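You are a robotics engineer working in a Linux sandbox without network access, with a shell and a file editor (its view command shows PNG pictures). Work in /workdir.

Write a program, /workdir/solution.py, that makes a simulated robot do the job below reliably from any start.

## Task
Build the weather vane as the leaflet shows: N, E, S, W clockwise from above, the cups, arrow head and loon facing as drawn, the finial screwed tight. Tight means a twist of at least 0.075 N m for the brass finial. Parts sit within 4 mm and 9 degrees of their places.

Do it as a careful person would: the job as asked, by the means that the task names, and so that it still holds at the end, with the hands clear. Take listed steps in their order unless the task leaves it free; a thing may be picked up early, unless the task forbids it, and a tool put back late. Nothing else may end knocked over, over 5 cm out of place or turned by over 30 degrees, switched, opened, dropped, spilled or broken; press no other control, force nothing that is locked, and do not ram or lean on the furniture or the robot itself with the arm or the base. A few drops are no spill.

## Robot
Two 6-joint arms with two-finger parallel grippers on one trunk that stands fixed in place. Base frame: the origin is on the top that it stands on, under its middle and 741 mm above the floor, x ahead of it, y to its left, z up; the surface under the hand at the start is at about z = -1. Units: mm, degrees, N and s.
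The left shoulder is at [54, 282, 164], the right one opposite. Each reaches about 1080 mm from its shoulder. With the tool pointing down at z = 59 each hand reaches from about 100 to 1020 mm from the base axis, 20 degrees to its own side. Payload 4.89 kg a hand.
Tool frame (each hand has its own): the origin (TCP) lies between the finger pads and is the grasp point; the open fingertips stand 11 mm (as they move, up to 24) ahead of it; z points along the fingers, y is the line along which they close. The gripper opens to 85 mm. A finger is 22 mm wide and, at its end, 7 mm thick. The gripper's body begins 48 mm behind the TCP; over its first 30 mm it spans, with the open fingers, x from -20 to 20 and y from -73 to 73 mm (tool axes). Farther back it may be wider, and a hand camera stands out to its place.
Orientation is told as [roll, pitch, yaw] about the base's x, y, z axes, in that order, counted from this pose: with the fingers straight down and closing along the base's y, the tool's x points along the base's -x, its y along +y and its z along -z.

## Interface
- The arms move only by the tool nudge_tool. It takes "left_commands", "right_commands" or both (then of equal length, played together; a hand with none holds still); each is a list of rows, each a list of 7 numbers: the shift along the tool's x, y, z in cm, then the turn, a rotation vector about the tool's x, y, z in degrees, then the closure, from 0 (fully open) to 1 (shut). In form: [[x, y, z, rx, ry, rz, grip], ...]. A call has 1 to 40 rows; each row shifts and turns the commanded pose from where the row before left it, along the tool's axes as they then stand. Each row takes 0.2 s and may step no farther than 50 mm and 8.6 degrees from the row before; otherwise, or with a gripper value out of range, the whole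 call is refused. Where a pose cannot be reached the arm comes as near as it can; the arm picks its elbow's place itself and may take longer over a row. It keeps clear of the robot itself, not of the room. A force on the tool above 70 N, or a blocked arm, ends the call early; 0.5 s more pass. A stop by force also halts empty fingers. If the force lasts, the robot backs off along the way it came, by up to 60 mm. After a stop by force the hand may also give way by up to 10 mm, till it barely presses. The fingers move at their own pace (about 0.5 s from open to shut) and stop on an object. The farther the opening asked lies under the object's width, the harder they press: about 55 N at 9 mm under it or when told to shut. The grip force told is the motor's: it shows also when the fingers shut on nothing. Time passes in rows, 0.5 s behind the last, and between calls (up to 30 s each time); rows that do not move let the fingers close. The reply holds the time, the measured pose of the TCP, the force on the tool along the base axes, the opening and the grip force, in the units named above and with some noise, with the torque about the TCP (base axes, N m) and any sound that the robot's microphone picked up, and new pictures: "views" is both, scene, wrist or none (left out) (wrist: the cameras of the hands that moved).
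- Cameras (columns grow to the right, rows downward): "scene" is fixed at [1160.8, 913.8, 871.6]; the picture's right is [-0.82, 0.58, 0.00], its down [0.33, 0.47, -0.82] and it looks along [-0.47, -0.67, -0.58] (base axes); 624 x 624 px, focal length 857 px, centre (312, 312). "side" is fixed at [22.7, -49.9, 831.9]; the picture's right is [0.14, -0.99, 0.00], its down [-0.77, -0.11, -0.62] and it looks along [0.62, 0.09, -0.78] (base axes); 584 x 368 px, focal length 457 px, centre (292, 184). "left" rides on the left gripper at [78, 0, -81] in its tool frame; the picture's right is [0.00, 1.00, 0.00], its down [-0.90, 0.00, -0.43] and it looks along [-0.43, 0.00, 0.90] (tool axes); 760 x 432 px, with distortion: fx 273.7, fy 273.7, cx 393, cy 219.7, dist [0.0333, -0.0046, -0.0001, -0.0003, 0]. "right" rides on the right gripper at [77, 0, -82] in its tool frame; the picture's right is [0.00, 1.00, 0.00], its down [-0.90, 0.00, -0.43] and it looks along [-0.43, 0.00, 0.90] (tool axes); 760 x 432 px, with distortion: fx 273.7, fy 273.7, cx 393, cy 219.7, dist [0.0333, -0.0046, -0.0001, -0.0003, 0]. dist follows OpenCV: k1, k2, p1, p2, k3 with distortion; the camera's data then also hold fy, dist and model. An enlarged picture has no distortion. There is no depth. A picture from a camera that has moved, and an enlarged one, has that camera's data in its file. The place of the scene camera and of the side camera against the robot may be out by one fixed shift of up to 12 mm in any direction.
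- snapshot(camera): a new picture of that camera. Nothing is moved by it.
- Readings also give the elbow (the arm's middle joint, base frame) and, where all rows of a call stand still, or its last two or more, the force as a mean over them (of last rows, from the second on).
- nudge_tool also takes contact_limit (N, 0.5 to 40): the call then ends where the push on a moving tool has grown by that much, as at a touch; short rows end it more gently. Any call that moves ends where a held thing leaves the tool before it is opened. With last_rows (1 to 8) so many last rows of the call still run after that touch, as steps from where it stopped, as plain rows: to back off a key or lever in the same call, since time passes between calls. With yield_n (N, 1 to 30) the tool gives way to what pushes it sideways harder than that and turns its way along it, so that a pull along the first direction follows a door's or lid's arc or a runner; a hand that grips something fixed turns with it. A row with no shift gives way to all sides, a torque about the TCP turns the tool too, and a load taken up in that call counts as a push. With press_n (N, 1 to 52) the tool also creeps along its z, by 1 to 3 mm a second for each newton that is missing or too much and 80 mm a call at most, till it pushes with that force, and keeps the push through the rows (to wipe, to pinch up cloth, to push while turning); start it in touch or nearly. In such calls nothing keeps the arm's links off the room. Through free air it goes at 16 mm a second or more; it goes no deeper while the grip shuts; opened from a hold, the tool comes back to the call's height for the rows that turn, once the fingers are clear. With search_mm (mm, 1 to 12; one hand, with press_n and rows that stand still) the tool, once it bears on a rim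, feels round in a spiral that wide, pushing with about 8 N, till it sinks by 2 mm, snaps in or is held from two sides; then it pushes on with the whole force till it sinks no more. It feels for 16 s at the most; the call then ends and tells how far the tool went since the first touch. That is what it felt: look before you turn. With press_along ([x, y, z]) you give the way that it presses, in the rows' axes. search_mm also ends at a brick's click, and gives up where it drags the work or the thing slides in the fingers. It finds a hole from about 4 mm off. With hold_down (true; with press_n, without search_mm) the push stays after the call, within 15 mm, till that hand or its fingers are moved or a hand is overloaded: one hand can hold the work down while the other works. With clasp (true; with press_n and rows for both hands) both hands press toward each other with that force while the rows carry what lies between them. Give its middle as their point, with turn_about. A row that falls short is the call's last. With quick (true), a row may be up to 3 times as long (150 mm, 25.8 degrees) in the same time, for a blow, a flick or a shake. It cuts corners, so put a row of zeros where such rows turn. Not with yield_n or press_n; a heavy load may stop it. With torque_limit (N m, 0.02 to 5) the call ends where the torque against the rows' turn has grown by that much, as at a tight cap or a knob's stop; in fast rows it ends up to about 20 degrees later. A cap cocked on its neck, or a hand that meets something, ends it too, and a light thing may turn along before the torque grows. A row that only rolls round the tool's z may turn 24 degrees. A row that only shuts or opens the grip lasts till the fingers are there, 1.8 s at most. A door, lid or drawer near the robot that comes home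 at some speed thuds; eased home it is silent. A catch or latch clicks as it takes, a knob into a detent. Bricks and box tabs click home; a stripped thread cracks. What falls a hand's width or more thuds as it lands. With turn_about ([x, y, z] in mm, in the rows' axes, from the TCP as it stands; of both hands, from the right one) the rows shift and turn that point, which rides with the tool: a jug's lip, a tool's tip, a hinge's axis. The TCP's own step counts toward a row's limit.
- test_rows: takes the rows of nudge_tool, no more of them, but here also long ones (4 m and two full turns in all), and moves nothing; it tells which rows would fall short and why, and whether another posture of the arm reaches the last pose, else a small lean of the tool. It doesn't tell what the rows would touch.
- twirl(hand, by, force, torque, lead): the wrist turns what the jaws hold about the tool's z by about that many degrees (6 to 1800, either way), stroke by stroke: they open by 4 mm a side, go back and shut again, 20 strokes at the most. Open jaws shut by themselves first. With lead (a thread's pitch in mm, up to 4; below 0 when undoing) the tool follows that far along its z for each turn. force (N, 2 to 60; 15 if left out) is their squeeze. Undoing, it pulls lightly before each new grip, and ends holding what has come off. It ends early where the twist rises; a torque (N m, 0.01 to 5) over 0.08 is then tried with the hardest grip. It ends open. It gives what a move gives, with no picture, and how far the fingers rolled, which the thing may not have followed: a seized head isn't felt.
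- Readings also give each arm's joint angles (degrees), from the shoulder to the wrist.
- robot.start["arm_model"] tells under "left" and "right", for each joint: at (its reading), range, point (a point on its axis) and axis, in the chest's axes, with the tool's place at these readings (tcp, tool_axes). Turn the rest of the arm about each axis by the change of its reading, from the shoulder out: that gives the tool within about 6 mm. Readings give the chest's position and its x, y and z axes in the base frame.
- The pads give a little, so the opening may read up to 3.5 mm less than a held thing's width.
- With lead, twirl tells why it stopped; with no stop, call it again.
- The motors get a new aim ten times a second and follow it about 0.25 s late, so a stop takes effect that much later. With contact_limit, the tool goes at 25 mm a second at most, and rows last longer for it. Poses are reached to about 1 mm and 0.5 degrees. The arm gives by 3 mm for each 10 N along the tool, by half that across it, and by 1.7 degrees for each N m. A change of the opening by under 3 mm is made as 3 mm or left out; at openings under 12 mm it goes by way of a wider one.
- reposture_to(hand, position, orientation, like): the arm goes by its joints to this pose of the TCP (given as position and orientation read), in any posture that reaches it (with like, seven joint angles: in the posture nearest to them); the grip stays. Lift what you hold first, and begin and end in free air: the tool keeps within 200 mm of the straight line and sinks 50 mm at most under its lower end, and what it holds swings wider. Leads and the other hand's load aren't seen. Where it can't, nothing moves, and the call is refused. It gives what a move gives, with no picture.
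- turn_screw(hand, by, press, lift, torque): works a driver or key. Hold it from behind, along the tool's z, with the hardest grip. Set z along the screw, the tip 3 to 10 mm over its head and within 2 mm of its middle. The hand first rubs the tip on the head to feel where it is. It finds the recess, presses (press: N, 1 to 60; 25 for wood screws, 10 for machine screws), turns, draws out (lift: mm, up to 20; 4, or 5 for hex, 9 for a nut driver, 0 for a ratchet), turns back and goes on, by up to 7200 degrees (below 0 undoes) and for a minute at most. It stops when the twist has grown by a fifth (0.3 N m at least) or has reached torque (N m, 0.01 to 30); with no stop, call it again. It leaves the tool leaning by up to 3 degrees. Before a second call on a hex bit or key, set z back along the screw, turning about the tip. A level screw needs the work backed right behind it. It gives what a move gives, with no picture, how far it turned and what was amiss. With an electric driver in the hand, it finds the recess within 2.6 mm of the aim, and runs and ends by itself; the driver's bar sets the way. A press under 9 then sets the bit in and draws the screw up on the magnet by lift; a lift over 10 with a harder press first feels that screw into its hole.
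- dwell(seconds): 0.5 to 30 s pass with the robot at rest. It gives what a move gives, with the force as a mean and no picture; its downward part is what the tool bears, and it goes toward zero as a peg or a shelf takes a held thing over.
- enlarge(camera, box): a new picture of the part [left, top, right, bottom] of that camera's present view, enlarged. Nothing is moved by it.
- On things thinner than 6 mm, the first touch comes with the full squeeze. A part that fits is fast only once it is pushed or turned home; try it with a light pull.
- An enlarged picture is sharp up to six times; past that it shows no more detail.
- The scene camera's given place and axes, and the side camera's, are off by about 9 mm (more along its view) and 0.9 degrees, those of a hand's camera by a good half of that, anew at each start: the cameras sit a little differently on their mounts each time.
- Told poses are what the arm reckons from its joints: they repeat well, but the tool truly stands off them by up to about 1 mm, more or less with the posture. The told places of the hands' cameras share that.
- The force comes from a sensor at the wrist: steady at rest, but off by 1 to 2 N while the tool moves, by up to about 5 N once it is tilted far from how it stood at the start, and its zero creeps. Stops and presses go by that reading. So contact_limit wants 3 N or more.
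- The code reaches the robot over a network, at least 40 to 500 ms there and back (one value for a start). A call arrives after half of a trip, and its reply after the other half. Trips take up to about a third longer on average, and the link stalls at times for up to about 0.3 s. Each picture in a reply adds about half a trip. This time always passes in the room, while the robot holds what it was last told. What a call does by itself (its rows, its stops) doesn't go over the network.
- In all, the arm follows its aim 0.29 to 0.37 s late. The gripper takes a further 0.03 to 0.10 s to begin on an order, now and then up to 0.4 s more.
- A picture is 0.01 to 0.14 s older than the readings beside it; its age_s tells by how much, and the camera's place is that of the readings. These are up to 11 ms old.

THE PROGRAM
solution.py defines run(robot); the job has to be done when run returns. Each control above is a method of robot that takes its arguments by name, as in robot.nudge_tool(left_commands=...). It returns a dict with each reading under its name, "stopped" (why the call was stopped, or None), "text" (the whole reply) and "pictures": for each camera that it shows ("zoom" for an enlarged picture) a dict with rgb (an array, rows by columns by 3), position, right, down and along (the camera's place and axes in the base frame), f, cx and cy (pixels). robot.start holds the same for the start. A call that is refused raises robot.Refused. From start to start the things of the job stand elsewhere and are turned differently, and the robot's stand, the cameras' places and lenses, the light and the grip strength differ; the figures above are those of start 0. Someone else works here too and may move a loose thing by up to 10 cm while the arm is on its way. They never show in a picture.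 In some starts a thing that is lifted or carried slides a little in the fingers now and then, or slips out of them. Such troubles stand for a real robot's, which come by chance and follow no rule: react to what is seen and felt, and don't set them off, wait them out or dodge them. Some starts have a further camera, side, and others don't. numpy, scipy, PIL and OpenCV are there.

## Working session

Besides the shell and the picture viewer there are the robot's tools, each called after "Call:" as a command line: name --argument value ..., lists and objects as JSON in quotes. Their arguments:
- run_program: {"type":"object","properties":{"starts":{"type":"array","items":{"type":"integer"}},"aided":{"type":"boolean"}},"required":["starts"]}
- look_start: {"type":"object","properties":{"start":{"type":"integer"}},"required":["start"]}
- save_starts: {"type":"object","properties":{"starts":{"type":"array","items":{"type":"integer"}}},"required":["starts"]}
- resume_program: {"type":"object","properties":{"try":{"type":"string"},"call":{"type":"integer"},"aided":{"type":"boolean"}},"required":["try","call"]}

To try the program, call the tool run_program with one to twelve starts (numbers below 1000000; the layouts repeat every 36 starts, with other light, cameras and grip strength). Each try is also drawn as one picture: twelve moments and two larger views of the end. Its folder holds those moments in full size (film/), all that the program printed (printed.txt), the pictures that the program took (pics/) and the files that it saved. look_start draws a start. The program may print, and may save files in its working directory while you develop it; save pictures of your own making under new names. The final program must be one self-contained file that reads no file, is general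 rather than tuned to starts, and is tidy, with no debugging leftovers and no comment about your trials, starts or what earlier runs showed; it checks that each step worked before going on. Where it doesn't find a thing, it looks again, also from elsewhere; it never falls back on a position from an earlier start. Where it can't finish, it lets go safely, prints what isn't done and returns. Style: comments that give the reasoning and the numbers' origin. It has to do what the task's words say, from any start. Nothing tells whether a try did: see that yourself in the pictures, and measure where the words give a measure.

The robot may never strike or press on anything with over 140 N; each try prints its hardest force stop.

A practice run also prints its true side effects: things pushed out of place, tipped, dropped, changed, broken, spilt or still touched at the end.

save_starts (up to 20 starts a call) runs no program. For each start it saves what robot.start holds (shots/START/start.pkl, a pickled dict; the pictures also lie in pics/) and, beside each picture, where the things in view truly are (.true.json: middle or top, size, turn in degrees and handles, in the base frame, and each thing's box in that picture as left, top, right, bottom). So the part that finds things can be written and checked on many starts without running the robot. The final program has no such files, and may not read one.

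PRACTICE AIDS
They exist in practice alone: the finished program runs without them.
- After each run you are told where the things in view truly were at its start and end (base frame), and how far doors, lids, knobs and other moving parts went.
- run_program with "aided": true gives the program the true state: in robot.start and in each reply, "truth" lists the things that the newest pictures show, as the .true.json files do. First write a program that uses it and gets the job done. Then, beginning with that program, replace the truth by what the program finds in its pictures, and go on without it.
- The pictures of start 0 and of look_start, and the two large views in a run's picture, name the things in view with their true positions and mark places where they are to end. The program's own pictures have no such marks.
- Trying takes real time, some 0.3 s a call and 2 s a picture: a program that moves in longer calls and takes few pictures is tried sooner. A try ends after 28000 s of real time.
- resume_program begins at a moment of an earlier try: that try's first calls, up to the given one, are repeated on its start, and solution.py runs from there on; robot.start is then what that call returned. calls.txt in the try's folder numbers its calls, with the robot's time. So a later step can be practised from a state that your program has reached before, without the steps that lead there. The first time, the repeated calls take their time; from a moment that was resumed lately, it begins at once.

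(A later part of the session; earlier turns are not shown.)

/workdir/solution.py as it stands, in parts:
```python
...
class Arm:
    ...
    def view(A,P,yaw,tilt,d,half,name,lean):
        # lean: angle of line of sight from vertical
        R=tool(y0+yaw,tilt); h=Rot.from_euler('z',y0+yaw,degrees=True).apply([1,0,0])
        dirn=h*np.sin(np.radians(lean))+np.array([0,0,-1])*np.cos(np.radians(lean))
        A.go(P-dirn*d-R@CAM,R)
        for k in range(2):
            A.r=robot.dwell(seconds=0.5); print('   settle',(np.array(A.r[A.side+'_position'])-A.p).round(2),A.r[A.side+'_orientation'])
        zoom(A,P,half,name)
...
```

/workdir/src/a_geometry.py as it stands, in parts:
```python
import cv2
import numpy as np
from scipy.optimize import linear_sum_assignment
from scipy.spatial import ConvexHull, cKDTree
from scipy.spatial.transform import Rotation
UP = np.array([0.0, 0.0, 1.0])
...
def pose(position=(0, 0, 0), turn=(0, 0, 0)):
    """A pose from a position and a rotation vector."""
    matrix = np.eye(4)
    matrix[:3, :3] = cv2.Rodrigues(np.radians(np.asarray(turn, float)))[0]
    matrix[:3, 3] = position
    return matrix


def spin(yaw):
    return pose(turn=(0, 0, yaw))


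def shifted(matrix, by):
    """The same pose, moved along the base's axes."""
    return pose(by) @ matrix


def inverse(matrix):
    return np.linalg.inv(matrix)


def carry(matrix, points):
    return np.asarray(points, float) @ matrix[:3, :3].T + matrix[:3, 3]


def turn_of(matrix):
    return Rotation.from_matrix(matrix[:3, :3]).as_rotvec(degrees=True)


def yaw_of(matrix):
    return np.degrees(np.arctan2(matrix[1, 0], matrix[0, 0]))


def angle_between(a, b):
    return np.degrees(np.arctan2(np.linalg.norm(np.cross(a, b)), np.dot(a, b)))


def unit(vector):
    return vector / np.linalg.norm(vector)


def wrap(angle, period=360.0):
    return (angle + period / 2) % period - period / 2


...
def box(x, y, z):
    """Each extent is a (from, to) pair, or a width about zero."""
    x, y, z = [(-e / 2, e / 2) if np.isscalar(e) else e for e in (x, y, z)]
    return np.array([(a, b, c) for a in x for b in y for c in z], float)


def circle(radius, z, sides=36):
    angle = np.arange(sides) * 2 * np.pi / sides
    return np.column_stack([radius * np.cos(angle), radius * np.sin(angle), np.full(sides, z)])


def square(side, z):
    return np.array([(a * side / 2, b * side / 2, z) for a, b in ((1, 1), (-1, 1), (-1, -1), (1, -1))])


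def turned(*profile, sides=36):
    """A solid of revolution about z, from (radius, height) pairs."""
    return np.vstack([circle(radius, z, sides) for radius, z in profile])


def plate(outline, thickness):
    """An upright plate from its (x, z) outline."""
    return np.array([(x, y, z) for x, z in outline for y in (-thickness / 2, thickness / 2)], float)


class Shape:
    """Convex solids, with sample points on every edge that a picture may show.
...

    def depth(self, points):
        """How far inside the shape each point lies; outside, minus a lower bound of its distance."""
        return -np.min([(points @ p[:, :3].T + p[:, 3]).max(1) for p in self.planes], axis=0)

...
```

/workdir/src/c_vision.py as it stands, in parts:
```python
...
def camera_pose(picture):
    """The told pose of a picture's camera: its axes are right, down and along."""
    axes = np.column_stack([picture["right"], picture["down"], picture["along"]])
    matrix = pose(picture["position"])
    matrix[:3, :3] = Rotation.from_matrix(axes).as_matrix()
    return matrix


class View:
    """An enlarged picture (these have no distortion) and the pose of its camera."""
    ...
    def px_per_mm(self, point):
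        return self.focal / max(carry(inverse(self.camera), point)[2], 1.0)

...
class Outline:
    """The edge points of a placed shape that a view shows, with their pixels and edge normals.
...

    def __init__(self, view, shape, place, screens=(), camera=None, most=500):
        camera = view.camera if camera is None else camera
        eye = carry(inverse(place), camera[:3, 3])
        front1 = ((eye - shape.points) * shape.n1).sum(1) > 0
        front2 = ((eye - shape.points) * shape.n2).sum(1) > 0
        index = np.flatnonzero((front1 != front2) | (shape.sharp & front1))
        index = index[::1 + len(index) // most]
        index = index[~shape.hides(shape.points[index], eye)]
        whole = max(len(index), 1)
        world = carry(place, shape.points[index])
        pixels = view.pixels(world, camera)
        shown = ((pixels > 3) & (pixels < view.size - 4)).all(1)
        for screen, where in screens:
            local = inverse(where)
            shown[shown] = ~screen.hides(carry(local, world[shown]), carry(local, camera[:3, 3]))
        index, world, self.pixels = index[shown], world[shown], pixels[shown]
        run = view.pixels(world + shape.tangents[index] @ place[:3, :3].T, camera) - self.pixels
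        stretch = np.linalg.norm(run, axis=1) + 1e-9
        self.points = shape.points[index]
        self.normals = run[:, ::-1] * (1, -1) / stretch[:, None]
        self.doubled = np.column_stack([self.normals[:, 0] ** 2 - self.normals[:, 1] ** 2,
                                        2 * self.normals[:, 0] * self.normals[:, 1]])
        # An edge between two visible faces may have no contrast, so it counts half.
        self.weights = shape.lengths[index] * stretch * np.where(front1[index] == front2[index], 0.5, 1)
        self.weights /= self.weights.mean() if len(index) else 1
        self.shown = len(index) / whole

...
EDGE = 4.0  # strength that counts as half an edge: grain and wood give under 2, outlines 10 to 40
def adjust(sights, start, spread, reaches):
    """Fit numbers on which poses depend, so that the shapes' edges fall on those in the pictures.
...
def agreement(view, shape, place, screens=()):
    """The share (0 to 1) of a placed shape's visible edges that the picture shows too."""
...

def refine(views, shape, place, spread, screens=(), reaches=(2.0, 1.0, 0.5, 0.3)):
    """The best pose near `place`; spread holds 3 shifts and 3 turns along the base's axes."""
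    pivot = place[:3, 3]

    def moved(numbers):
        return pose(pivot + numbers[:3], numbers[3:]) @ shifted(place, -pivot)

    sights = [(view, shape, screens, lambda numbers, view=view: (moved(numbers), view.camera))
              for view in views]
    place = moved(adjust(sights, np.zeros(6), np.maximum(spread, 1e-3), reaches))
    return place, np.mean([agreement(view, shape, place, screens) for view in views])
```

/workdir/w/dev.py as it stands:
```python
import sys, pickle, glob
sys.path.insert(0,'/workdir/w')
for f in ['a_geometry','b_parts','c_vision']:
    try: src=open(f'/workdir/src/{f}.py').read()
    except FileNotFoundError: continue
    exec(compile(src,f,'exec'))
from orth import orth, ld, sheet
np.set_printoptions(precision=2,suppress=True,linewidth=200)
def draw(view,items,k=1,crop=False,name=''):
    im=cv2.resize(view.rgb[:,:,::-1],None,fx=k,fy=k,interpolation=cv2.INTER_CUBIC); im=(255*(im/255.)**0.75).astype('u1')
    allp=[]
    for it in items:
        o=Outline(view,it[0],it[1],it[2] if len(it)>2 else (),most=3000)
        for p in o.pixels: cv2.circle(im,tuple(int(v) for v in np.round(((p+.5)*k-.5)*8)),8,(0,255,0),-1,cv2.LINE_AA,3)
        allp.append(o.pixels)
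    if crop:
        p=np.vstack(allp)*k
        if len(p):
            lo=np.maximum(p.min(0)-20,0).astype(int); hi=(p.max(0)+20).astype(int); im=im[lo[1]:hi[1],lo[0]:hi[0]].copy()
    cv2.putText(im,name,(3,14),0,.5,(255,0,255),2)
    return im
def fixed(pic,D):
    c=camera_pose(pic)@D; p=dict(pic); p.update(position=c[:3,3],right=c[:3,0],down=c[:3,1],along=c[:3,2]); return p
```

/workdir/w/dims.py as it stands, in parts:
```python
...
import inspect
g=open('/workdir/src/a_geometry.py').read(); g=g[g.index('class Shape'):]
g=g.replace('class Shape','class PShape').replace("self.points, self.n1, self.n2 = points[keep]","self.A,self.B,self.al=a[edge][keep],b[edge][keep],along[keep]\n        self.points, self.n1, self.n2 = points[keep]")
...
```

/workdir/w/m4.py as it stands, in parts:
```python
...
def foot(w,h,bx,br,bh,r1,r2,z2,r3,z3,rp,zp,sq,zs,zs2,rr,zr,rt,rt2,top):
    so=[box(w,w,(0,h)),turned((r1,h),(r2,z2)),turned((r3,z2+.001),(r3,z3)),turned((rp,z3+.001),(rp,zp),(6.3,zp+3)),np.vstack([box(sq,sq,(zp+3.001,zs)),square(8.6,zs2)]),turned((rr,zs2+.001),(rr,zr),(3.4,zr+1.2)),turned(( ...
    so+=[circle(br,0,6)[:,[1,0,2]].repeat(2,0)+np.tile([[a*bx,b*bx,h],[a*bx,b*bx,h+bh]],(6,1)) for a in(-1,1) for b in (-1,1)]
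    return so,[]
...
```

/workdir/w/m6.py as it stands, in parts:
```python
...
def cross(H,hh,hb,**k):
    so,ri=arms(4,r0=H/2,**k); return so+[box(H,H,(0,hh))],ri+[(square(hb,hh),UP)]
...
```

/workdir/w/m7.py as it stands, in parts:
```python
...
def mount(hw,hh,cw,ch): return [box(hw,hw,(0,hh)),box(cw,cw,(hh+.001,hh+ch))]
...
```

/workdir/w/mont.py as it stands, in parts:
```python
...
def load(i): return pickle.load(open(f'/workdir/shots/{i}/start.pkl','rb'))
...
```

```bash
cd /workdir && cat > src/b_parts.py <<'EOF'


# ------------------------------------------------------------------------------------------------
# The kit, as measured in enlarged pictures. All of it is larger or smaller by one factor, which
# the foot gives. A part's origin is where it bears on the part below.
# ------------------------------------------------------------------------------------------------

X_AXIS, Y_AXIS = np.eye(3)[:2]
MAST_TOP = 233.0
SOCKET = 14.0  # height of the arms' sockets and of the wooden holders
PEG = 12.5  # length of the square pegs that go into them


@dataclass
class Design:
    name: str
    solids: list
    rims: list
    fold: int  # in how many turns about z it looks the same; 0 for a round part
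    pinches: list  # where the pads may hold it: (centre, closing direction, width)
    stand: tuple = None  # what it is laid out on, as (solid, height)


def foot_solids():
    bolt = carry(spin(30), turned((4.7, 7.6), (4.7, 11.6), sides=6))
    return [box(130, 130, (0, 7.6)), turned((40, 7.6), (29, 13)), turned((27, 13), (27, 22)),
            turned((9.9, 22), (9.9, 76), (6.6, 79.5)),
            np.vstack([box(13.8, 13.8, (79.5, 88)), square(10.4, 94)]),
            turned((4.5, 94), (4.5, 222.5), (3.9, 224), (3.9, 231), (3, MAST_TOP), sides=18),
            *(bolt + corner for corner in square(100, 0))]


def tube(name, radius, height):
    solid = turned((radius, 0), (radius, height - 0.6), (radius - 0.6, height))
    holds = np.arange(height - min(height / 2, 11), 0, -14)
    return Design(name, [solid], [(circle(5, height), UP), (circle(5, 0), -UP)], 0,
                  [((0, 0, z), Y_AXIS, 2 * radius) for z in holds])


def ball(name, radius, height, bore):
    angle = np.linspace(-1, 1, 13) * np.arcsin(height / 2 / radius)
    solid = turned(*zip(radius * np.cos(angle), height / 2 + radius * np.sin(angle)))
    return Design(name, [solid], [(circle(bore, height), UP), (circle(bore, 0), -UP)], 0,
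                  [((0, 0, height / 2), Y_AXIS, 2 * radius)])


def spider(name, count, length, hub, bore, pinches):
    """A hub with arms that end in sockets."""
    solids, rims = [hub], [(bore, UP)]
    for arm in (spin(360 * k / count) for k in range(count)):
        solids += [carry(arm, box((length - 9, length + 9), 18, (0, SOCKET))),
                   carry(arm, box((10, length - 9), 7.8, (0, 8)))]
        rims.append((carry(arm, square(12.4, SOCKET) + (length, 0, 0)), UP))
    return Design(name, solids, rims, count, pinches)


def pegged(name, solids, fold, pinches, rims=()):
    """An ornament on a collar and a square peg."""
    peg = np.vstack([box(10, 10, (1 - PEG, 0)), square(8, -PEG)])
    return Design(name, [peg, box(16, 16, (0, 4)), *solids], list(rims), fold, pinches,
                  (box(18.8, 18.8, (0, SOCKET + 0.2)), SOCKET + 0.2))


def letter(name, *lines):
    """Strokes of 5.2 x 6 mm with eight-sided ends, on a bar."""
    end = carry(spin(22.5), circle(2.8, 0, 8))[:, :2]
    strokes = [plate(np.vstack([end + a, end + b]), 6) for line in lines for a, b in zip(line, line[1:])]
    return pegged(name, [box(30, 6, (4, 7)), box(16, 6, (7, 9.2)), *strokes], 2 if name == "W" else 1,
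                  [((0, 0, 24), Y_AXIS, 6)])


def cup():
    angle = np.radians(np.arange(0, 90, 12))
    mouth = pose((0, 4, 23), (90, 0, 0))  # the dome points along -y
    return pegged("cup", [carry(mouth, turned(*zip(17 * np.cos(angle), 17 * np.sin(angle)))),
                          box(12, 4, (4, 8))],
                  1, [((0, -4.5, 21), Y_AXIS, 17)], [(carry(mouth, circle(15.4, 0)), Y_AXIS)])


def designs():
    hub = turned((12, 0), (12, 21.4), (11.4, 22))
    ring = tube("ring", 11, 8)
    ring.stand = (turned((8, 0), (8, 8)), 8.0)
    low, mid, top = 11.6, 24.6, 37.6
    loon = [[(-57.7, 16.9), (-39.7, 4), (29.9, 4), (38.8, 11.9), (33.3, 22.8), (5, 30.4), (-24.7, 28.8)],
            [(20.9, 24.8), (34.5, 22), (33.2, 42.7), (20.3, 43.3)],
            [(33.2, 42.7), (20.3, 43.3), (18.2, 46.7), (21, 54.5), (29.7, 57.5), (60.7, 47.7)]]
    return [
        Design("skirt", [turned((28, 0), (28, 1.8), (15, 9)), turned((15, 9), (15, 20))],
               [(circle(10.4, 20), UP), (circle(10.4, 0), -UP)], 0, [((0, 0, 16), Y_AXIS, 30)]),
        ball("large ball", 24, 38, 10.4),
        # The arms stand on the hub's flats, so the pads take it by two corners.
        spider("cross", 4, 80, box(32, 32, (0, 14)), square(14.3, 14),
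               [((0, 0, 8), unit(X_AXIS + Y_AXIS), 45.2)]),
        letter("N", [(-11, low), (-11, top), (11, low), (11, top)]),
        letter("E", [(10, low), (-10, low), (-10, top), (10, top)], [(-10, mid), (5.7, mid)]),
        letter("S", [(10, top), (-6, top), (-10, top - 6.4), (-6, mid + 0.5), (6, mid - 0.5),
                     (10, low + 6.4), (6, low), (-10, low)]),
        letter("W", [(-14.3, top), (-7.7, low), (0, 31), (7.7, low), (14.3, top)]),
        tube("sleeve", 11, 50),
        spider("rotor", 3, 60, hub, circle(5, 22), [((0, 0, 16), Y_AXIS, 24), ((0, 0, 16), X_AXIS, 24)]),
        cup(), cup(), cup(),
        ball("small ball", 16, 25.8, 5),
        ring,
        spider("bar", 2, 90, hub, circle(5, 22), [((0, 0, 12), Y_AXIS, 24)]),
        pegged("loon", [plate(outline, 5) for outline in loon], 1, [((0, 0, 18), Y_AXIS, 5)]),
        pegged("arrow", [plate([(-14, 4), (-14, 33.6), (40, 19)], 6), box(12, 5.6, (4, 12))], 1,
               [((0, 0, 19), Y_AXIS, 6)]),
        Design("finial", [turned((12.2, 0), (12.2, 11.2)), turned((11, 11.2), (5, 15.3)),
                          turned((5, 15.3), (7, 21.2), (1.2, 35))], [], 0, [((0, 0, 5.6), Y_AXIS, 24.4)]),
    ]


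def leaflet():
    """The leaflet's steps in their order: (part, the part that carries it, its place on that).

    The foot's x is east and its y north. A ring of arms is turned as drawn, and so is what stands
    on it: the letters read outwards, the cups' domes lead clockwise, loon and arrow face one way.
    """
    def on_mast(name, z, yaw=0):
        return name, "foot", pose((0, 0, z)) @ spin(yaw)

    def on_arm(name, carrier, length, bearing, yaw=0):
        return name, carrier, spin(bearing) @ pose((length, 0, SOCKET)) @ spin(yaw)

    return [on_mast("skirt", 22), on_mast("large ball", 42), on_mast("cross", 80),
            *(on_arm(name, "cross", 80, bearing) for name, bearing in zip("NESW", (90, 0, -90, 180))),
            on_mast("sleeve", 94), on_mast("rotor", 144, -90),
            *(on_arm("cup", "rotor", 60, bearing) for bearing in (0, 120, -120)),
            on_mast("small ball", 166), on_mast("ring", 192), on_mast("bar", 200),
            on_arm("loon", "bar", 90, 180, 180), on_arm("arrow", "bar", 90, 0),
            on_mast("finial", 222)]


class Thing:
    """Something on the table: its shape, and its place as last seen (None while that is unknown)."""

    def __init__(self, name, shape, place=None):
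        self.name, self.shape, self.place = name, shape, place


class Part(Thing):
    def __init__(self, design, scale):
        super().__init__(design.name, Shape(design.solids, design.rims, scale))
        self.fold = design.fold
        self.pinches = [(np.multiply(centre, scale), way, width * scale)
                        for centre, way, width in design.pinches]
        self.stand, self.laid_out = None, np.eye(4)
        if design.stand:
            solid, height = design.stand
            self.stand = Thing("stand", Shape([solid], scale=scale))
            self.laid_out = pose((0, 0, height * scale))
        self.seated = False

    def lookalikes(self, place):
        """All the poses that are the same as this one to look at."""
        count = self.fold or 24
        return [place @ spin(360 * k / count) for k in range(count)]
EOF
python3 - <<'EOF'
import re
p='/workdir/src/a_geometry.py'
s=open(p).read()
s=s.replace("import cv2\nimport numpy as np\nfrom scipy.optimize import linear_sum_assignment\n","from dataclasses import dataclass\nfrom functools import cached_property, lru_cache\nfrom itertools import product\n\nimport cv2\nimport numpy as np\n")
s=s.replace('''    def depth(self, points):''','''    @cached_property
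    def skin(self):
        """Points all over the solids' faces, one for each 2 mm cube."""
        points = [self.points]
        for solid in self.solids:
            for triangle in solid[ConvexHull(solid).simplices]:
                n = int(np.ptp(triangle, axis=0).max() / 4) + 1
                shares = [(i, j, n - i - j) for i in range(n + 1) for j in range(n + 1 - i)]
                points.append(np.array(shares) @ triangle / n)
        points = np.vstack(points)
        return points[np.unique((points / 2).round(), axis=0, return_index=True)[1]]

    def depth(self, points):''')
open(p,'w').write(s)
EOF
cat > src/d_arm.py <<'EOF'


# ------------------------------------------------------------------------------------------------
# The arms
# ------------------------------------------------------------------------------------------------

STRAIGHT_DOWN = np.diag([-1.0, 1.0, -1.0, 1.0])  # the tool's axes at the orientation [0, 0, 0]
FULL_GAP = 85.0


class Mishap(Exception):
    """A step didn't go as planned."""


def tool_axes(yaw, tilt=0):
    """The tool pointing down, then tilted so that the camera's side goes up, then turned."""
    return spin(yaw) @ pose(turn=(0, tilt, 0)) @ STRAIGHT_DOWN


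def between(a, b, share):
    turn = pose(turn=share * turn_of(inverse(a) @ b))
    return shifted(a @ turn, share * (b - a)[:3, 3])


def distance(a, b):
    """From one pose to another: (mm, degrees)."""
    return np.linalg.norm((b - a)[:3, 3]), np.linalg.norm(turn_of(inverse(a) @ b))


def fingertip(gap):
    """How far the tips stand ahead of the TCP: the pads swing on links of 57 mm (11 to 24 mm)."""
    return np.sqrt(57.15 ** 2 - (gap / 2 - 5.2) ** 2) - 32.8


@lru_cache(None)
def hand_shape(gap, whole=True):
    """The gripper in its tool frame, measured in the other hand's pictures; whole: with camera."""
    half, tip = gap / 2, fingertip(gap)
    links = [(half + 2, tip - 33), (half + 14, tip - 33), (half + 28, tip - 45), (half / 2 + 52, -62),
             (half / 4 + 61, -88), (8, -76)]
    finger = [box(22, (half, half + 7), (tip - 37.5, tip)),
              box(16, (half + 7, half + 13.5), (tip - 42, tip - 5)),
              np.array([(x, y, z) for x in (-20, 20) for y, z in links])]
    solids = finger + [solid * (1, -1, 1) for solid in finger]
    solids.append(np.vstack([box(40, 46, (-78, -48)), box(44, 86, (-90, -78))]))
    if whole:
        solids += [turned((30, -80), (39, -98), (44, -190), sides=12),
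                   box((-57, -30), 32, (-120, -81)),
                   plate([(87, -81), (97, -104), (74, -116), (38, -130), (38, -112), (64, -91)], 27)]
    return Shape(solids, step=20)


class Chain:
    """The arm's kinematics, from the model that the robot tells."""

    def __init__(self, model, chest):
        self.joints = np.flatnonzero(np.linalg.norm(model["axis"], axis=1))
        self.at, self.range, self.axes, self.points = (
            np.array(model[key], float)[self.joints] for key in ("at", "range", "axis", "point"))
        self.points += chest
        self.tool = pose(np.add(model["tcp"], chest))
        self.tool[:3, :3] = Rotation.from_matrix(np.transpose(model["tool_axes"])).as_matrix()

    def forward(self, angles):
        """The tool's pose, and a point and the direction of each joint's axis."""
        moved, points, axes = np.eye(4), [], []
        for point, axis, angle in zip(self.points, self.axes, angles - self.at):
            points.append(carry(moved, point))
            axes.append(moved[:3, :3] @ axis)
            moved = moved @ pose(point, axis * angle) @ pose(-point)
        return moved @ self.tool, np.array(points), np.array(axes)

    def solve(self, target):
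        """Joint angles for a pose, elbow up as at the start; None if it is out of reach."""
        angles = self.at.copy()
        for _ in range(30):
            now, points, axes = self.forward(angles)
            # The last joint only rolls the tool, so the other five place it first.
            miss = np.r_[(target - now)[:3, 3], 250 * np.cross(now[:3, 2], target[:3, 2])]
            if np.linalg.norm(miss) < 0.5:
                angles[5] = wrap(angles[5] + yaw_of(inverse(now) @ target) * np.sign(axes[5] @ now[:3, 2]))
                inside = (angles > self.range[:, 0] + 6) & (angles < self.range[:, 1] - 6)
                return angles if inside.all() else None
            swing = axes - np.outer(axes @ now[:3, 2], now[:3, 2])
            slopes = np.hstack([np.cross(axes, now[:3, 3] - points), 250 * swing])[:5].T
            step = np.degrees(np.linalg.lstsq(slopes, miss, rcond=None)[0])
            angles[:5] += step * min(1, 25 / np.abs(step).max())
        return None

    def limbs(self, angles):
        """Centres of balls of LIMB radius that fill forearm and wrist."""
        tool, points, _ = self.forward(angles)
        line = [*points[2:5], carry(tool, (0, 0, -242)), carry(tool, (0, 0, -180))]
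        return np.vstack([np.linspace(a, b, 2 + int(np.linalg.norm(b - a) / 40))
                          for a, b in zip(line, line[1:])])


LIMB = 62.0  # the joints' housings are about 45 mm in radius and stand out along their axes


class Arm:
    """One arm with its gripper and camera."""

    def __init__(self, robot, side):
        self.robot, self.side = robot, side
        self.chain = Chain(robot.start["arm_model"][side], robot.start["chest position"])
        self.lens = robot.start["pictures"][side]
        self.read(robot.start)
        self.mount = inverse(self.tool) @ camera_pose(self.lens)
        self.mounting_error = np.eye(4)
        self.opening = FULL_GAP

    def read(self, reply):
        self.tool = pose(reply[f"{self.side}_position"])
        self.tool[:3, :3] = Rotation.from_euler("xyz", reply[f"{self.side}_orientation"], True).as_matrix()
        self.tool = self.tool @ STRAIGHT_DOWN
        self.gap = reply[f"{self.side}_finger_gap"]
        self.force = np.array(reply[f"{self.side}_ft_force"])
        self.angles = np.array(reply[f"{self.side}_joint angles"])[self.chain.joints]
        return reply

    def send(self, steps, **options):
        """Play steps, each a pose in the tool's frame as it then stands. Tells why it stopped."""
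        rows = [[*map(float, np.r_[step[:3, 3] / 10, turn_of(step)]), 1 - self.opening / FULL_GAP]
                for step in steps]
        for first in range(0, len(rows), 40):
            commands = {f"{self.side}_commands": rows[first:first + 40]}
            stopped = self.read(self.robot.nudge_tool(**commands, **options))["stopped"]
            if stopped:
                return stopped
        return None

    def follow(self, path, speed=200, **options):
        """Move straight from pose to pose, at up to `speed` mm/s and 40 degrees/s."""
        poses = [self.tool]
        for goal in path:
            start = poses[-1]
            mm, degrees = distance(start, goal)
            count = max(int(np.ceil(max(mm / (0.2 * speed), degrees / 8))), 1)
            # Fast legs begin and end with a half step, so that the arm doesn't cut the corners.
            shares = (np.arange(count) + 0.5) / count if speed > 50 and count > 1 else np.arange(1, count) / count
            poses += [between(start, goal, share) for share in shares] + [goal]
        return self.send([inverse(a) @ b for a, b in zip(poses, poses[1:])], **options)

    def go(self, *path, speed=200, **options):
        stopped = self.follow(path, speed, **options)
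        if stopped:
            raise Mishap(f"the {self.side} arm was stopped: {stopped}")
        if distance(self.tool, path[-1])[0] > 8:
            raise Mishap(f"the {self.side} arm fell short")

    def settle(self, goal):
        """Steps add up in the arm's aim, so repeating the remaining miss overcomes joint friction."""
        for _ in range(4):
            mm, degrees = distance(self.tool, goal)
            if mm < 0.4 and degrees < 0.35:
                return
            self.go(between(self.tool, goal, 0.8))

    def open_to(self, opening):
        self.opening = float(np.clip(opening, 0, FULL_GAP))
        self.send([np.eye(4)])

    def look(self, points, margin=8):
        """An enlarged view that holds these points, and `margin` mm round them."""
        local = carry(inverse(self.tool @ self.mount @ self.mounting_error), points)
        flat = local[:, :2] / np.maximum(local[:, 2:], 20)
        square_radius = np.minimum((flat ** 2).sum(1, keepdims=True), 3)
        flat *= 1 + self.lens["dist"][0] * square_radius + self.lens["dist"][1] * square_radius ** 2
        pixels = flat * self.lens["f"] + (self.lens["cx"], self.lens["cy"])
        size = np.array(self.lens["rgb"].shape[1::-1])
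        extent = np.ptp(pixels, axis=0) + 2 * margin * self.lens["f"] / max(local[:, 2].min(), 60)
        extent = size * np.clip((extent / size).max(), 1 / 6, 1)  # sharp up to six times
        corner = np.clip((pixels.min(0) + pixels.max(0) - extent) / 2, 0, size - extent)
        reply = self.robot.enlarge(camera=self.side, box=[int(v) for v in (*corner, *(corner + extent))])
        return View(reply["pictures"]["zoom"], self.mounting_error)

    def viewpoint(self, point, yaw, lean, away, tilt=0):
        """The tool pose whose camera is `away` mm from the point, `lean` degrees off its vertical."""
        axes = tool_axes(yaw, tilt)
        eye = point + carry(spin(yaw) @ pose(turn=(0, -lean, 0)), (0, 0, away))
        return shifted(axes, eye - carry(axes, self.mount[:3, 3]))
EOF
cat >> src/c_vision.py <<'EOF'


def candidates(view, shape, rests, spots, tolerance=2.5, most=4):
    """The poses that fit best of all (rest pose, shifted to one of the spots), best first.

    The picture's edges are sorted into eight directions and widened by the tolerance (mm), so
    that a coarse grid of spots and turns is enough.
    """
    middles = view.pixels(spots + carry(rests[0], shape.middle))
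    spots = spots[((middles > 0) & (middles < view.size)).all(1)]
    if not len(spots):
        return []
    edges = view.edges(1)
    strength = np.linalg.norm(edges, axis=2) + 1e-6
    disc = cv2.getStructuringElement(
        cv2.MORPH_ELLIPSE, (2 * int(tolerance * view.px_per_mm(spots.mean(0)) + 0.5) + 1,) * 2)
    maps = np.zeros((8, view.size[1] + 2, view.size[0] + 2), np.float32) + 0.3  # the rim: not seen
    for k, way in enumerate(circle(1, 0, 8)[:, :2].astype(np.float32)):
        match = np.maximum(edges @ way / strength, 0) ** 2 * strength ** 2 / (strength ** 2 + 4 * EDGE ** 2)
        maps[k, 1:-1, 1:-1] = 0.7 * cv2.dilate(match, disc) + 0.3 * match
    to_camera = inverse(view.camera)
    # Within a cell of 150 mm a shape shows much the same edges.
    cell = np.unique(spots[:, :2] // 150, axis=0, return_inverse=True)[1].ravel()
    scores, turns = np.zeros(len(spots)), np.zeros(len(spots), int)
    for inside in (np.flatnonzero(cell == k) for k in range(cell.max() + 1)):
        centre = spots[inside].mean(0)
        shifts = ((spots[inside] - centre) @ to_camera[:3, :3].T).astype(np.float32)
        for turn, rest in enumerate(rests):
            outline = Outline(view, shape, shifted(rest, centre), most=120, framed=False)
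            local = carry(to_camera @ shifted(rest, centre), outline.points).astype(np.float32)
            x, y, z = (local[:, k] + shifts[:, k, None] for k in range(3))
            column, row = (np.clip(view.focal * a / z + view.centre[k] + 1.5, 0, view.size[k] + 1).astype(int)
                           for k, a in enumerate((x, y)))
            way = np.round(np.arctan2(*outline.doubled.T[::-1]) * 4 / np.pi).astype(int) % 8
            score = maps[way, row, column] @ outline.weights / len(way)
            better = score > scores[inside]
            scores[inside[better]], turns[inside[better]] = score[better], turn
    found = []
    for _ in range(most):
        best = scores.argmax()
        found.append((scores[best], shifted(rests[turns[best]], spots[best])))
        scores[np.linalg.norm(spots - spots[best], axis=1) < 15] = 0
    return found


def turns_of(shape, rest, fold, tolerance=2.5):
    """A rest pose turned about the vertical, in steps that move no point by over twice the tolerance."""
    if fold == 0:
        return [rest]
    radius = np.linalg.norm(carry(rest, shape.corners)[:, :2], axis=1).max()
    count = int(np.ceil(np.pi * radius / tolerance / fold))
    return [spin(360 * k / fold / count) @ rest for k in range(count)]
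EOF
python3 - <<'EOF'
p='/workdir/src/c_vision.py'
s=open(p).read()
s=s.replace("screens=(), camera=None, most=500):","screens=(), camera=None, most=500, framed=True):")
s=s.replace("shown = ((pixels > 3) & (pixels < view.size - 4)).all(1)","shown = ((pixels > 3) & (pixels < view.size - 4)).all(1) | (not framed)")
open(p,'w').write(s)
p='/workdir/w/dev.py'
s=open(p).read()
s=s.replace("['a_geometry','b_parts','c_vision']","['a_geometry','b_parts','c_vision','d_arm','e_world','f_job']")
open(p,'w').write(s)
EOF
cd w && python3 -c "
from dev import *
import time
t=time.time(); P=[Part(d,0.961) for d in designs()]; print(time.time()-t)
t=time.time()
for p in P: print(p.name,len(p.shape.points),len(p.shape.skin))
print(time.time()-t)
s=pickle.load(open('../shots/18/start.pkl','rb'))
class R: start=s
A=Arm(R,'right')
for pos,y,tl in [([502,113.3,280.4],-90,50),([568.3,-53.8,263.8],120,-25),([475.5,106.9,305],-60,0)]:
    t=time.time(); print(A.chain.solve(shifted(tool_axes(y,tl),pos)),time.time()-t)
A=Arm(R,'left')
for pos,y,tl in [([502,8.7,280.4],90,50),([568.3,175.8,263.8],-120,-25),([1500,0,0],0,0)]:
    t=time.time(); print(A.chain.solve(shifted(tool_axes(y,tl),pos)),time.time()-t)
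"
```

```text
0.1801145076751709
skirt 1080 1482
large ball 2052 1382
cross 1472 2438
N 630 605
E 574 534
S 616 556
W 654 611
sleeve 1368 1065
rotor 1491 1812
cup 1234 763
cup 1234 763
cup 1234 763
small ball 1656 826
ring 396 304
bar 1374 1723
loon 641 1341
arrow 418 499
finial 1188 668
0.14421629905700684
[ 24.45  14.97 102.81 144.06  45.78 125.28] 0.0013155937194824219
[  14.02   17.2    83.69   93.59   66.03 -107.53] 0.0006952285766601562
[ 40.25  22.92  68.29  91.23  90.   100.25] 0.0008196830749511719
[ 11.39   3.99 112.49 129.73  41.32 107.39] 0.0010602474212646484
[   2.18   11.18   90.05   88.97   68.05 -120.21] 0.0006206035614013672
None 0.006003618240356445
```

```bash
cd /workdir && python3 - <<'EOF'
p='/workdir/src/c_vision.py'
s=open(p).read()
a=s.index("def refine("); b=s.index("def candidates(")
s=s[:a]+'''def refine(views, shape, place, spread, screens=(), reaches=(2.0, 1.0, 0.5, 0.3), frame=None):
    """The best pose near `place`, and its agreement.

    `spread` holds three shifts and three turns in `frame` (else: the base's axes at the place).
    """
    frame = pose(place[:3, 3]) if frame is None else frame
    local = inverse(frame) @ place

    def moved(numbers):
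        return frame @ pose(numbers[:3], numbers[3:]) @ local

    sights = [(view, shape, screens, lambda numbers, view=view: (moved(numbers), view.camera))
              for view in views]
    place = moved(adjust(sights, np.zeros(6), np.maximum(spread, 1e-3), reaches))
    return place, np.mean([agreement(view, shape, place, screens) for view in views])


'''+s[b:]
open(p,'w').write(s)
EOF
cat > src/e_world.py <<'EOF'


# ------------------------------------------------------------------------------------------------
# Keeping clear
# ------------------------------------------------------------------------------------------------

class Room:
    """What one arm has to keep clear of: the things, the board, the leaflet and the other arm."""

    def __init__(self, arm, other, things, board):
        self.arm, self.board = arm, board
        self.cloud = np.vstack([carry(thing.place, thing.shape.skin) for thing in things])
        self.tree = cKDTree(self.cloud)
        self.other = cKDTree(np.vstack([other.chain.limbs(other.angles), carry(other.tool, (40, 0, -70))]))

    def off_leaflet(self, points):
        """The leaflet leans back at 60 degrees, from 225 mm north of the foot up to 280 mm high."""
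        _, north, up = carry(inverse(self.board), points).T
        return np.maximum(0.5 * up - 0.866 * (north - 210), up - 295).min()

    def round_shape(self, shape, place):
        """The gap (up to 20 mm) between a placed shape and its surroundings."""
        near = self.tree.query_ball_point(carry(place, shape.middle), shape.radius + 20)
        local = carry(inverse(place), self.cloud[near])
        local = local[((local > shape.corners.min(0) - 20) & (local < shape.corners.max(0) + 20)).all(1)]
        corners = carry(place, shape.corners)
        return min(-shape.depth(local).max(initial=-20), corners[:, 2].min() - self.board[2, 3],
                   self.off_leaflet(corners))

    def round_arm(self, tool):
        """The gap round forearm and wrist; far below zero where the arm doesn't reach."""
        angles = self.arm.chain.solve(tool)
        if angles is None:
            return -100.0
        limbs = self.arm.chain.limbs(angles)
        return min(self.tree.query(limbs, distance_upper_bound=2 * LIMB)[0].min(), self.off_leaflet(limbs),
                   limbs[:, 2].min() - self.board[2, 3], self.other.query(limbs)[0].min() - 1.5 * LIMB) - LIMB

    def clearance(self, tool, gap, load=None):
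        """The least gap round arm, hand and load; a load is (shape, its pose in the tool's frame)."""
        gaps = [self.round_arm(tool), self.round_shape(hand_shape(round(gap)), tool)]
        return min(gaps + ([self.round_shape(load[0], tool @ load[1])] if load else []))

    def turning_points(self, a, b):
        """The poses from a to b such that the wrist rolls the way that its joint allows."""
        ends = [self.arm.chain.solve(tool) for tool in (a, b)]
        if any(angles is None for angles in ends) or np.abs(ends[1] - ends[0]).max() < 100:
            return [b]
        path = [self.arm.chain.forward(ends[0] + share * (ends[1] - ends[0]))[0] for share in (1 / 3, 2 / 3)]
        for tool, share in zip(path, (1 / 3, 2 / 3)):
            tool[:3, 3] = (a + share * (b - a))[:3, 3]
        return path + [b]

    def route(self, goal, gap, load=None):
        """The lowest way to the goal that keeps 15 mm clear, or as much as its ends have."""
        start = self.arm.tool
        ends = [min(self.clearance(tool, gap, load), 15) - 1.5 for tool in (start, goal)]

        def is_clear(path):
            for a, b in zip([start] + path, path):
                mm, degrees = distance(a, b)
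                for share in np.linspace(0, 1, 2 + int(mm / 15 + degrees / 5))[1:]:
                    tool = between(a, b, share)
                    needed = min(13.5, *(end + 0.1 * distance(tool, pose_)[0]
                                         for end, pose_ in zip(ends, (start, goal))))
                    if self.clearance(tool, gap, load) < needed:
                        return False
            return True

        def over(tool, share, height):
            tool = tool.copy()
            tool[:3, 3] = *(start + share * (goal - start))[:2, 3], height
            return tool

        direct = self.turning_points(start, goal)
        if is_clear(direct):
            return direct
        lowest = max(start[2, 3], goal[2, 3])
        for height in np.arange(lowest, max(lowest, 400) + 60, 25):
            ways = [self.turning_points(start, over(goal, 0.7, height)) + [goal],
                    [over(start, 0.3, height)] + self.turning_points(over(start, 0.3, height), goal),
                    [over(start, 0, height)] + self.turning_points(over(start, 0, height), over(goal, 1, height))
                    + [goal]]
            for path in ways:
                if is_clear(path):
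                    return path
        raise Mishap(f"the {self.arm.side} arm has no clear way")


# ------------------------------------------------------------------------------------------------
# Choosing a grasp
# ------------------------------------------------------------------------------------------------

PLAY = 6.0  # the pads open by this much on each side of a part
STEEPEST = 60  # tilted further, the gripper's body would lie on the board
# Where a pinch may lie on the pad, as (mm from the pad's lower side, mm from its tip)
PAD_SPOTS = [(11, 13), (11, 9), (11, 6.5), (7, 6.5), (11, 4.5), (7, 4.5), (4, 4.5), (11, 3), (4, 3)]


@dataclass
class Plan:
    arm: Arm
    grasp: np.ndarray  # the tool's pose in the part's frame
    centre: np.ndarray  # the pinch in the tool's frame
    width: float
    pick: np.ndarray  # the part's pose now and at its place, out of their lookalikes
    put: np.ndarray


def tilt_of(tool):
    return angle_between(tool[:3, 2], -UP)


def grasps(part, target):
    """All the ways to pinch a part, as (tool pose in its frame, pinch, width), the soundest first."""
    found = []
    for (centre, way, width), sign, angle in product(part.pinches, (1, -1), range(0, 360, 5)):
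        along = -UP if abs(way[2]) < 0.5 else X_AXIS
        axes = np.eye(4)
        axes[:3, :3] = np.column_stack([np.cross(sign * way, along), sign * way, along])
        axes = axes @ pose(turn=(0, angle, 0))
        tools = [place @ axes for place in (part.place, target)]
        if max(map(tilt_of, tools)) > STEEPEST + 0.5:
            continue
        # An upright hand is best; a tilted one should have its camera on top, out of harm's way.
        cost = sum(tilt_of(tool) / 60 + 0.7 * (tool[2, 0] < -0.1) for tool in tools)
        for side, bite in PAD_SPOTS:
            pinch = np.array([(side - 11) * np.sign(tools[0][2, 0]), 0, fingertip(width) - bite])
            found.append((cost + 8 / side + 8 / bite, pose(centre) @ axes @ pose(-pinch), pinch, width))
    return [grasp[1:] for grasp in sorted(found, key=lambda grasp: grasp[0])]


def roomiest(room, places, grasp, width, rise):
    """Of these poses of a part, the one where the hand comes down best: (merit, pose), or None."""
    options = []
    for place in places:
        tool = place @ grasp
        hand = hand_shape(round(width + 2 * PLAY))
        gap = room.round_shape(hand, tool)
        if gap < 1:
            continue
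        # The body needs more room than the pads: it is measured less well and it swings wider.
        body = room.round_shape(body_shape(), tool)
        above = [shifted(tool, (0, 0, z)) for z in np.linspace(0, rise, 5)]
        if body < 5 or min(room.round_arm(above[0]), room.round_arm(above[-1])) < 0:
            continue
        if min(room.round_shape(hand, tool) for tool in above[1:]) < 1:
            continue
        angles = room.arm.chain.solve(tool)
        strain = (np.abs(angles - room.arm.chain.range.mean(1)) / np.ptp(room.arm.chain.range, axis=1))
        height = room.arm.chain.limbs(angles)[:, 2].min()
        options.append((min(gap, 6) / 3 + body / 10 + min(height, 250) / 100 - 4 * (strain ** 2).sum(), place))
    return max(options, key=lambda option: option[0], default=None)


def choose_grasp(rooms, part, target, rise):
    """The soundest grasp that one of the arms can make both where the part is and where it goes."""
    for grasp, pinch, width in grasps(part, target):
        itself = carry(inverse(grasp), part.shape.skin)
        if hand_shape(round(width + 2.5)).depth(itself).max() > -0.4:
            continue
        plans = []
        for room in rooms:
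            pick = roomiest(room, part.lookalikes(part.place), grasp, width, 60)
            put = pick and roomiest(room, part.lookalikes(target), grasp, width, rise)
            if put:
                plans.append((pick[0] + put[0], Plan(room.arm, grasp, pinch, width, pick[1], put[1])))
        if plans:
            return max(plans, key=lambda plan: plan[0])[1]
    return None
EOF
python3 - <<'EOF'
p='/workdir/src/d_arm.py'
s=open(p).read()
a=s.index("@lru_cache(None)\ndef hand_shape"); b=s.index("class Chain")
s=s[:a]+'''@lru_cache(None)
def fingers_shape(gap):
    """Pads, links and palm in the tool's frame, as measured in the other hand's pictures."""
    half, tip = gap / 2, fingertip(gap)
    links = [(half + 2, tip - 33), (half + 14, tip - 33), (half + 28, tip - 45), (half / 2 + 52, -62),
             (half / 4 + 61, -88), (8, -76)]
    finger = [box(22, (half, half + 7), (tip - 37.5, tip)),
              box(16, (half + 7, half + 13.5), (tip - 42, tip - 5)),
              np.array([(x, y, z) for x in (-20, 20) for y, z in links])]
    return Shape([*finger, *(solid * (1, -1, 1) for solid in finger), box(40, 46, (-78, -48))], step=20)


@lru_cache(None)
def body_shape():
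    """The palm, the motor's housing, the plug's box and the camera on its bracket."""
    return Shape([box(40, 46, (-78, -48)), box(44, 86, (-90, -78)),
                  turned((30, -80), (39, -98), (44, -190), sides=12), box((-57, -30), 32, (-120, -81)),
                  plate([(87, -81), (97, -104), (74, -116), (38, -130), (38, -112), (64, -91)], 27)], step=20)


@lru_cache(None)
def hand_shape(gap):
    return Shape(fingers_shape(gap).solids + body_shape().solids[1:], step=20)


'''+s[b:]
open(p,'w').write(s)
EOF
cat > src/f_job.py <<'EOF'


# ------------------------------------------------------------------------------------------------
# The job
# ------------------------------------------------------------------------------------------------

SURE = 0.65  # right poses agree with the picture by 0.75 or more, wrong ones by under 0.55
ON_LEVEL = (3, 3, 0.1, 0.02, 0.02, 6)  # how a thing that stands on the board may be off


def grid(frame, x, y, step):
    """Points in a frame's level plane; x and y are (from, to)."""
    return carry(frame, [(a, b, 0) for a in np.arange(*x, step) for b in np.arange(*y, step)])


class Job:
    def __init__(self, robot):
        self.robot = robot
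        self.arms = self.right, self.left = Arm(robot, "right"), Arm(robot, "left")
        self.foot = Thing("foot", Shape(foot_solids(), scale=0.96, step=2))
        self.board = None  # the foot's pose as first seen, which gives the board's level and sides
        self.scale = 1.0
        self.parts = []

    # Moving about

    def things(self, without=()):
        stands = [part.stand for part in self.parts if part.stand]
        return [thing for thing in (self.foot, *self.parts, *stands)
                if thing.place is not None and thing not in without]

    def other(self, arm):
        return self.left if arm is self.right else self.right

    def room(self, arm, without=()):
        return Room(arm, self.other(arm), self.things(without), self.board)

    def screens(self, arm, thing):
        """What may hide a thing from this arm's camera."""
        near = [other for other in self.things([thing])
                if other is self.foot or other.seated_with(thing) ]
        return [(other.shape, other.place) for other in near] + [(fingers_shape(round(arm.gap)), arm.tool)]

    def parking(self, arm):
        """Beside the work and high over it."""
        return shifted(tool_axes(0), (430, 620 if arm is self.left else -620, 400))

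    def park(self, arm):
        if distance(arm.tool, self.parking(arm))[0] > 10:
            arm.go(*self.room(arm).route(self.parking(arm), arm.gap), speed=240)

    def travel(self, arm, goal, without=(), load=None):
        self.park(self.other(arm))
        arm.go(*self.room(arm, without).route(goal, max(arm.gap, arm.opening), load), speed=150 if load else 240)

    # Finding things

    def find_foot(self):
        """Look over the table from high up, where nothing on it can be in the way."""
        for arm in self.arms:
            arm.go(shifted(arm.tool, (0, 0, 400 - arm.tool[2, 3])))
        self.left.go(self.parking(self.left), speed=240)
        arm, shape = self.right, self.foot.shape
        for x, y in ((500, 0), (500, -250), (500, 250), (700, 0), (700, -250), (400, 100)):
            area = pose((x, y, 4))
            arm.go(arm.viewpoint(area[:3, 3], 0, 15, 500), speed=240)
            view = arm.look(grid(area, (-170, 171), (-260, 261), 20))
            spots = grid(area, (-130, 130), (-220, 220), 4)
            for _, place in candidates(view, shape, turns_of(shape, np.eye(4), 4, 4), spots, 4, 3):
                place, _ = refine([view], shape, place, (8, 8, 8, 0.5, 0.5, 6), reaches=(6, 4, 3, 2))
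                close = arm.look(carry(place, shape.corners))
                tilted, score = refine([close], shape, place, (9, 9, 25, 1.5, 1.5, 3), reaches=(6, 4, 3, 2, 1, 0.5))
                if score > SURE:
                    # Of the plate's four sides, the one towards the robot and the leaflet is north.
                    self.board = self.foot.place = pose(place[:3, 3]) @ spin(90 + wrap(yaw_of(place) - 90, 90))
                    return
        raise Mishap("the foot is not to be seen")

    def calibrate(self):
        """See the bare foot from five sides with each hand.

        Only the cameras' true mounting, with the foot's true place and size, fits all the views.
        """
        outline = carry(self.foot.place, self.foot.shape.corners)
        middle = carry(self.foot.place, (0, 0, 100))
        shape, sights = Shape(foot_solids(), step=2), []
        for k, (arm, sign) in enumerate(zip(self.arms, (1, -1))):
            for yaw, lean, tilt in ((0, 10, 0), (90, 25, 0), (120, 45, -25), (-60, 25, 0), (-90, 8, 50)):
                self.travel(arm, arm.viewpoint(middle, sign * yaw, lean, 330, tilt))
                view = arm.look(outline, margin=12)

                def poses(numbers, view=view, error=slice(5 + 6 * k, 11 + 6 * k)):
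                    place = pose(numbers[:3]) @ spin(numbers[3]) @ np.diag([*[numbers[4]] * 3, 1])
                    return place, view.told @ pose(*numbers[error].reshape(2, 3))

                sights.append((view, shape, [(fingers_shape(round(arm.gap)), arm.tool)], poses))
        start = [*self.foot.place[:3, 3], yaw_of(self.foot.place), 0.96, *[0] * 12]
        spread = [10, 10, 10, 2, 0.04, *[6, 6, 6, 0.6, 0.6, 0.6] * 2]
        numbers = adjust(sights, start, spread, (12, 10, 8, 6, 4, 3, 2, 1.5, 1, 0.7, 0.5))
        for view, _, screens, poses in sights:
            place, view.camera = poses(numbers)
            print("cal", round(agreement(view, shape, place, screens), 2), end=" ")  # dev
        self.scale = numbers[4]
        self.board = pose(numbers[:3]) @ spin(numbers[3])
        self.foot = Thing("foot", Shape(foot_solids(), scale=self.scale, step=2), self.board)
        for arm, error in zip(self.arms, numbers[5:].reshape(2, 2, 3)):
            arm.mounting_error = pose(*error)
        print(numbers.round(3))  # dev

    def overview(self):
        """Pictures of the whole board, each with the spots that it shows best."""
        for east in (300, 0, -300):
            middle = carry(self.board, (east, -20, 0))
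            arm = self.left if middle[1] > 0 else self.right
            self.travel(arm, arm.viewpoint(middle, yaw_of(self.board) - 90, 25, 480))
            for north in (-120, 80):
                area = self.board @ pose((east, north, 0))
                view = arm.look(grid(area, (-200, 201), (-130, 131), 10))
                yield view, grid(area, (-150, 150), (-100, 100), 3)

    def run(self):
        self.find_foot()
        self.calibrate()
        self.parts = [Part(design, self.scale) for design in designs()]
        import pickle  # dev
        pickle.dump(([(v.__dict__, s) for v, s in self.overview()], self.board, self.scale), open("survey.pkl", "wb"))  # dev


def run(robot):
    Job(robot).run()
EOF
cat > build.py <<'EOF'
import sys,glob,re
dev='final' not in sys.argv
out=''
for f in sorted(glob.glob('/workdir/src/[a-y]_*.py')):
    out+=open(f).read()
if dev:
    try: out+='\n\n'+open('/workdir/src/z_dev.py').read()
    except FileNotFoundError: pass
else:
    out=''.join(l for l in out.splitlines(True) if not l.rstrip().endswith('# dev'))
open('/workdir/solution.py','w').write(out)
compile(out,'solution.py','exec'); print(len(out.splitlines()),'lines', 'dev' if dev else 'final')
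EOF
python3 build.py
```

```text
1025 lines dev
```

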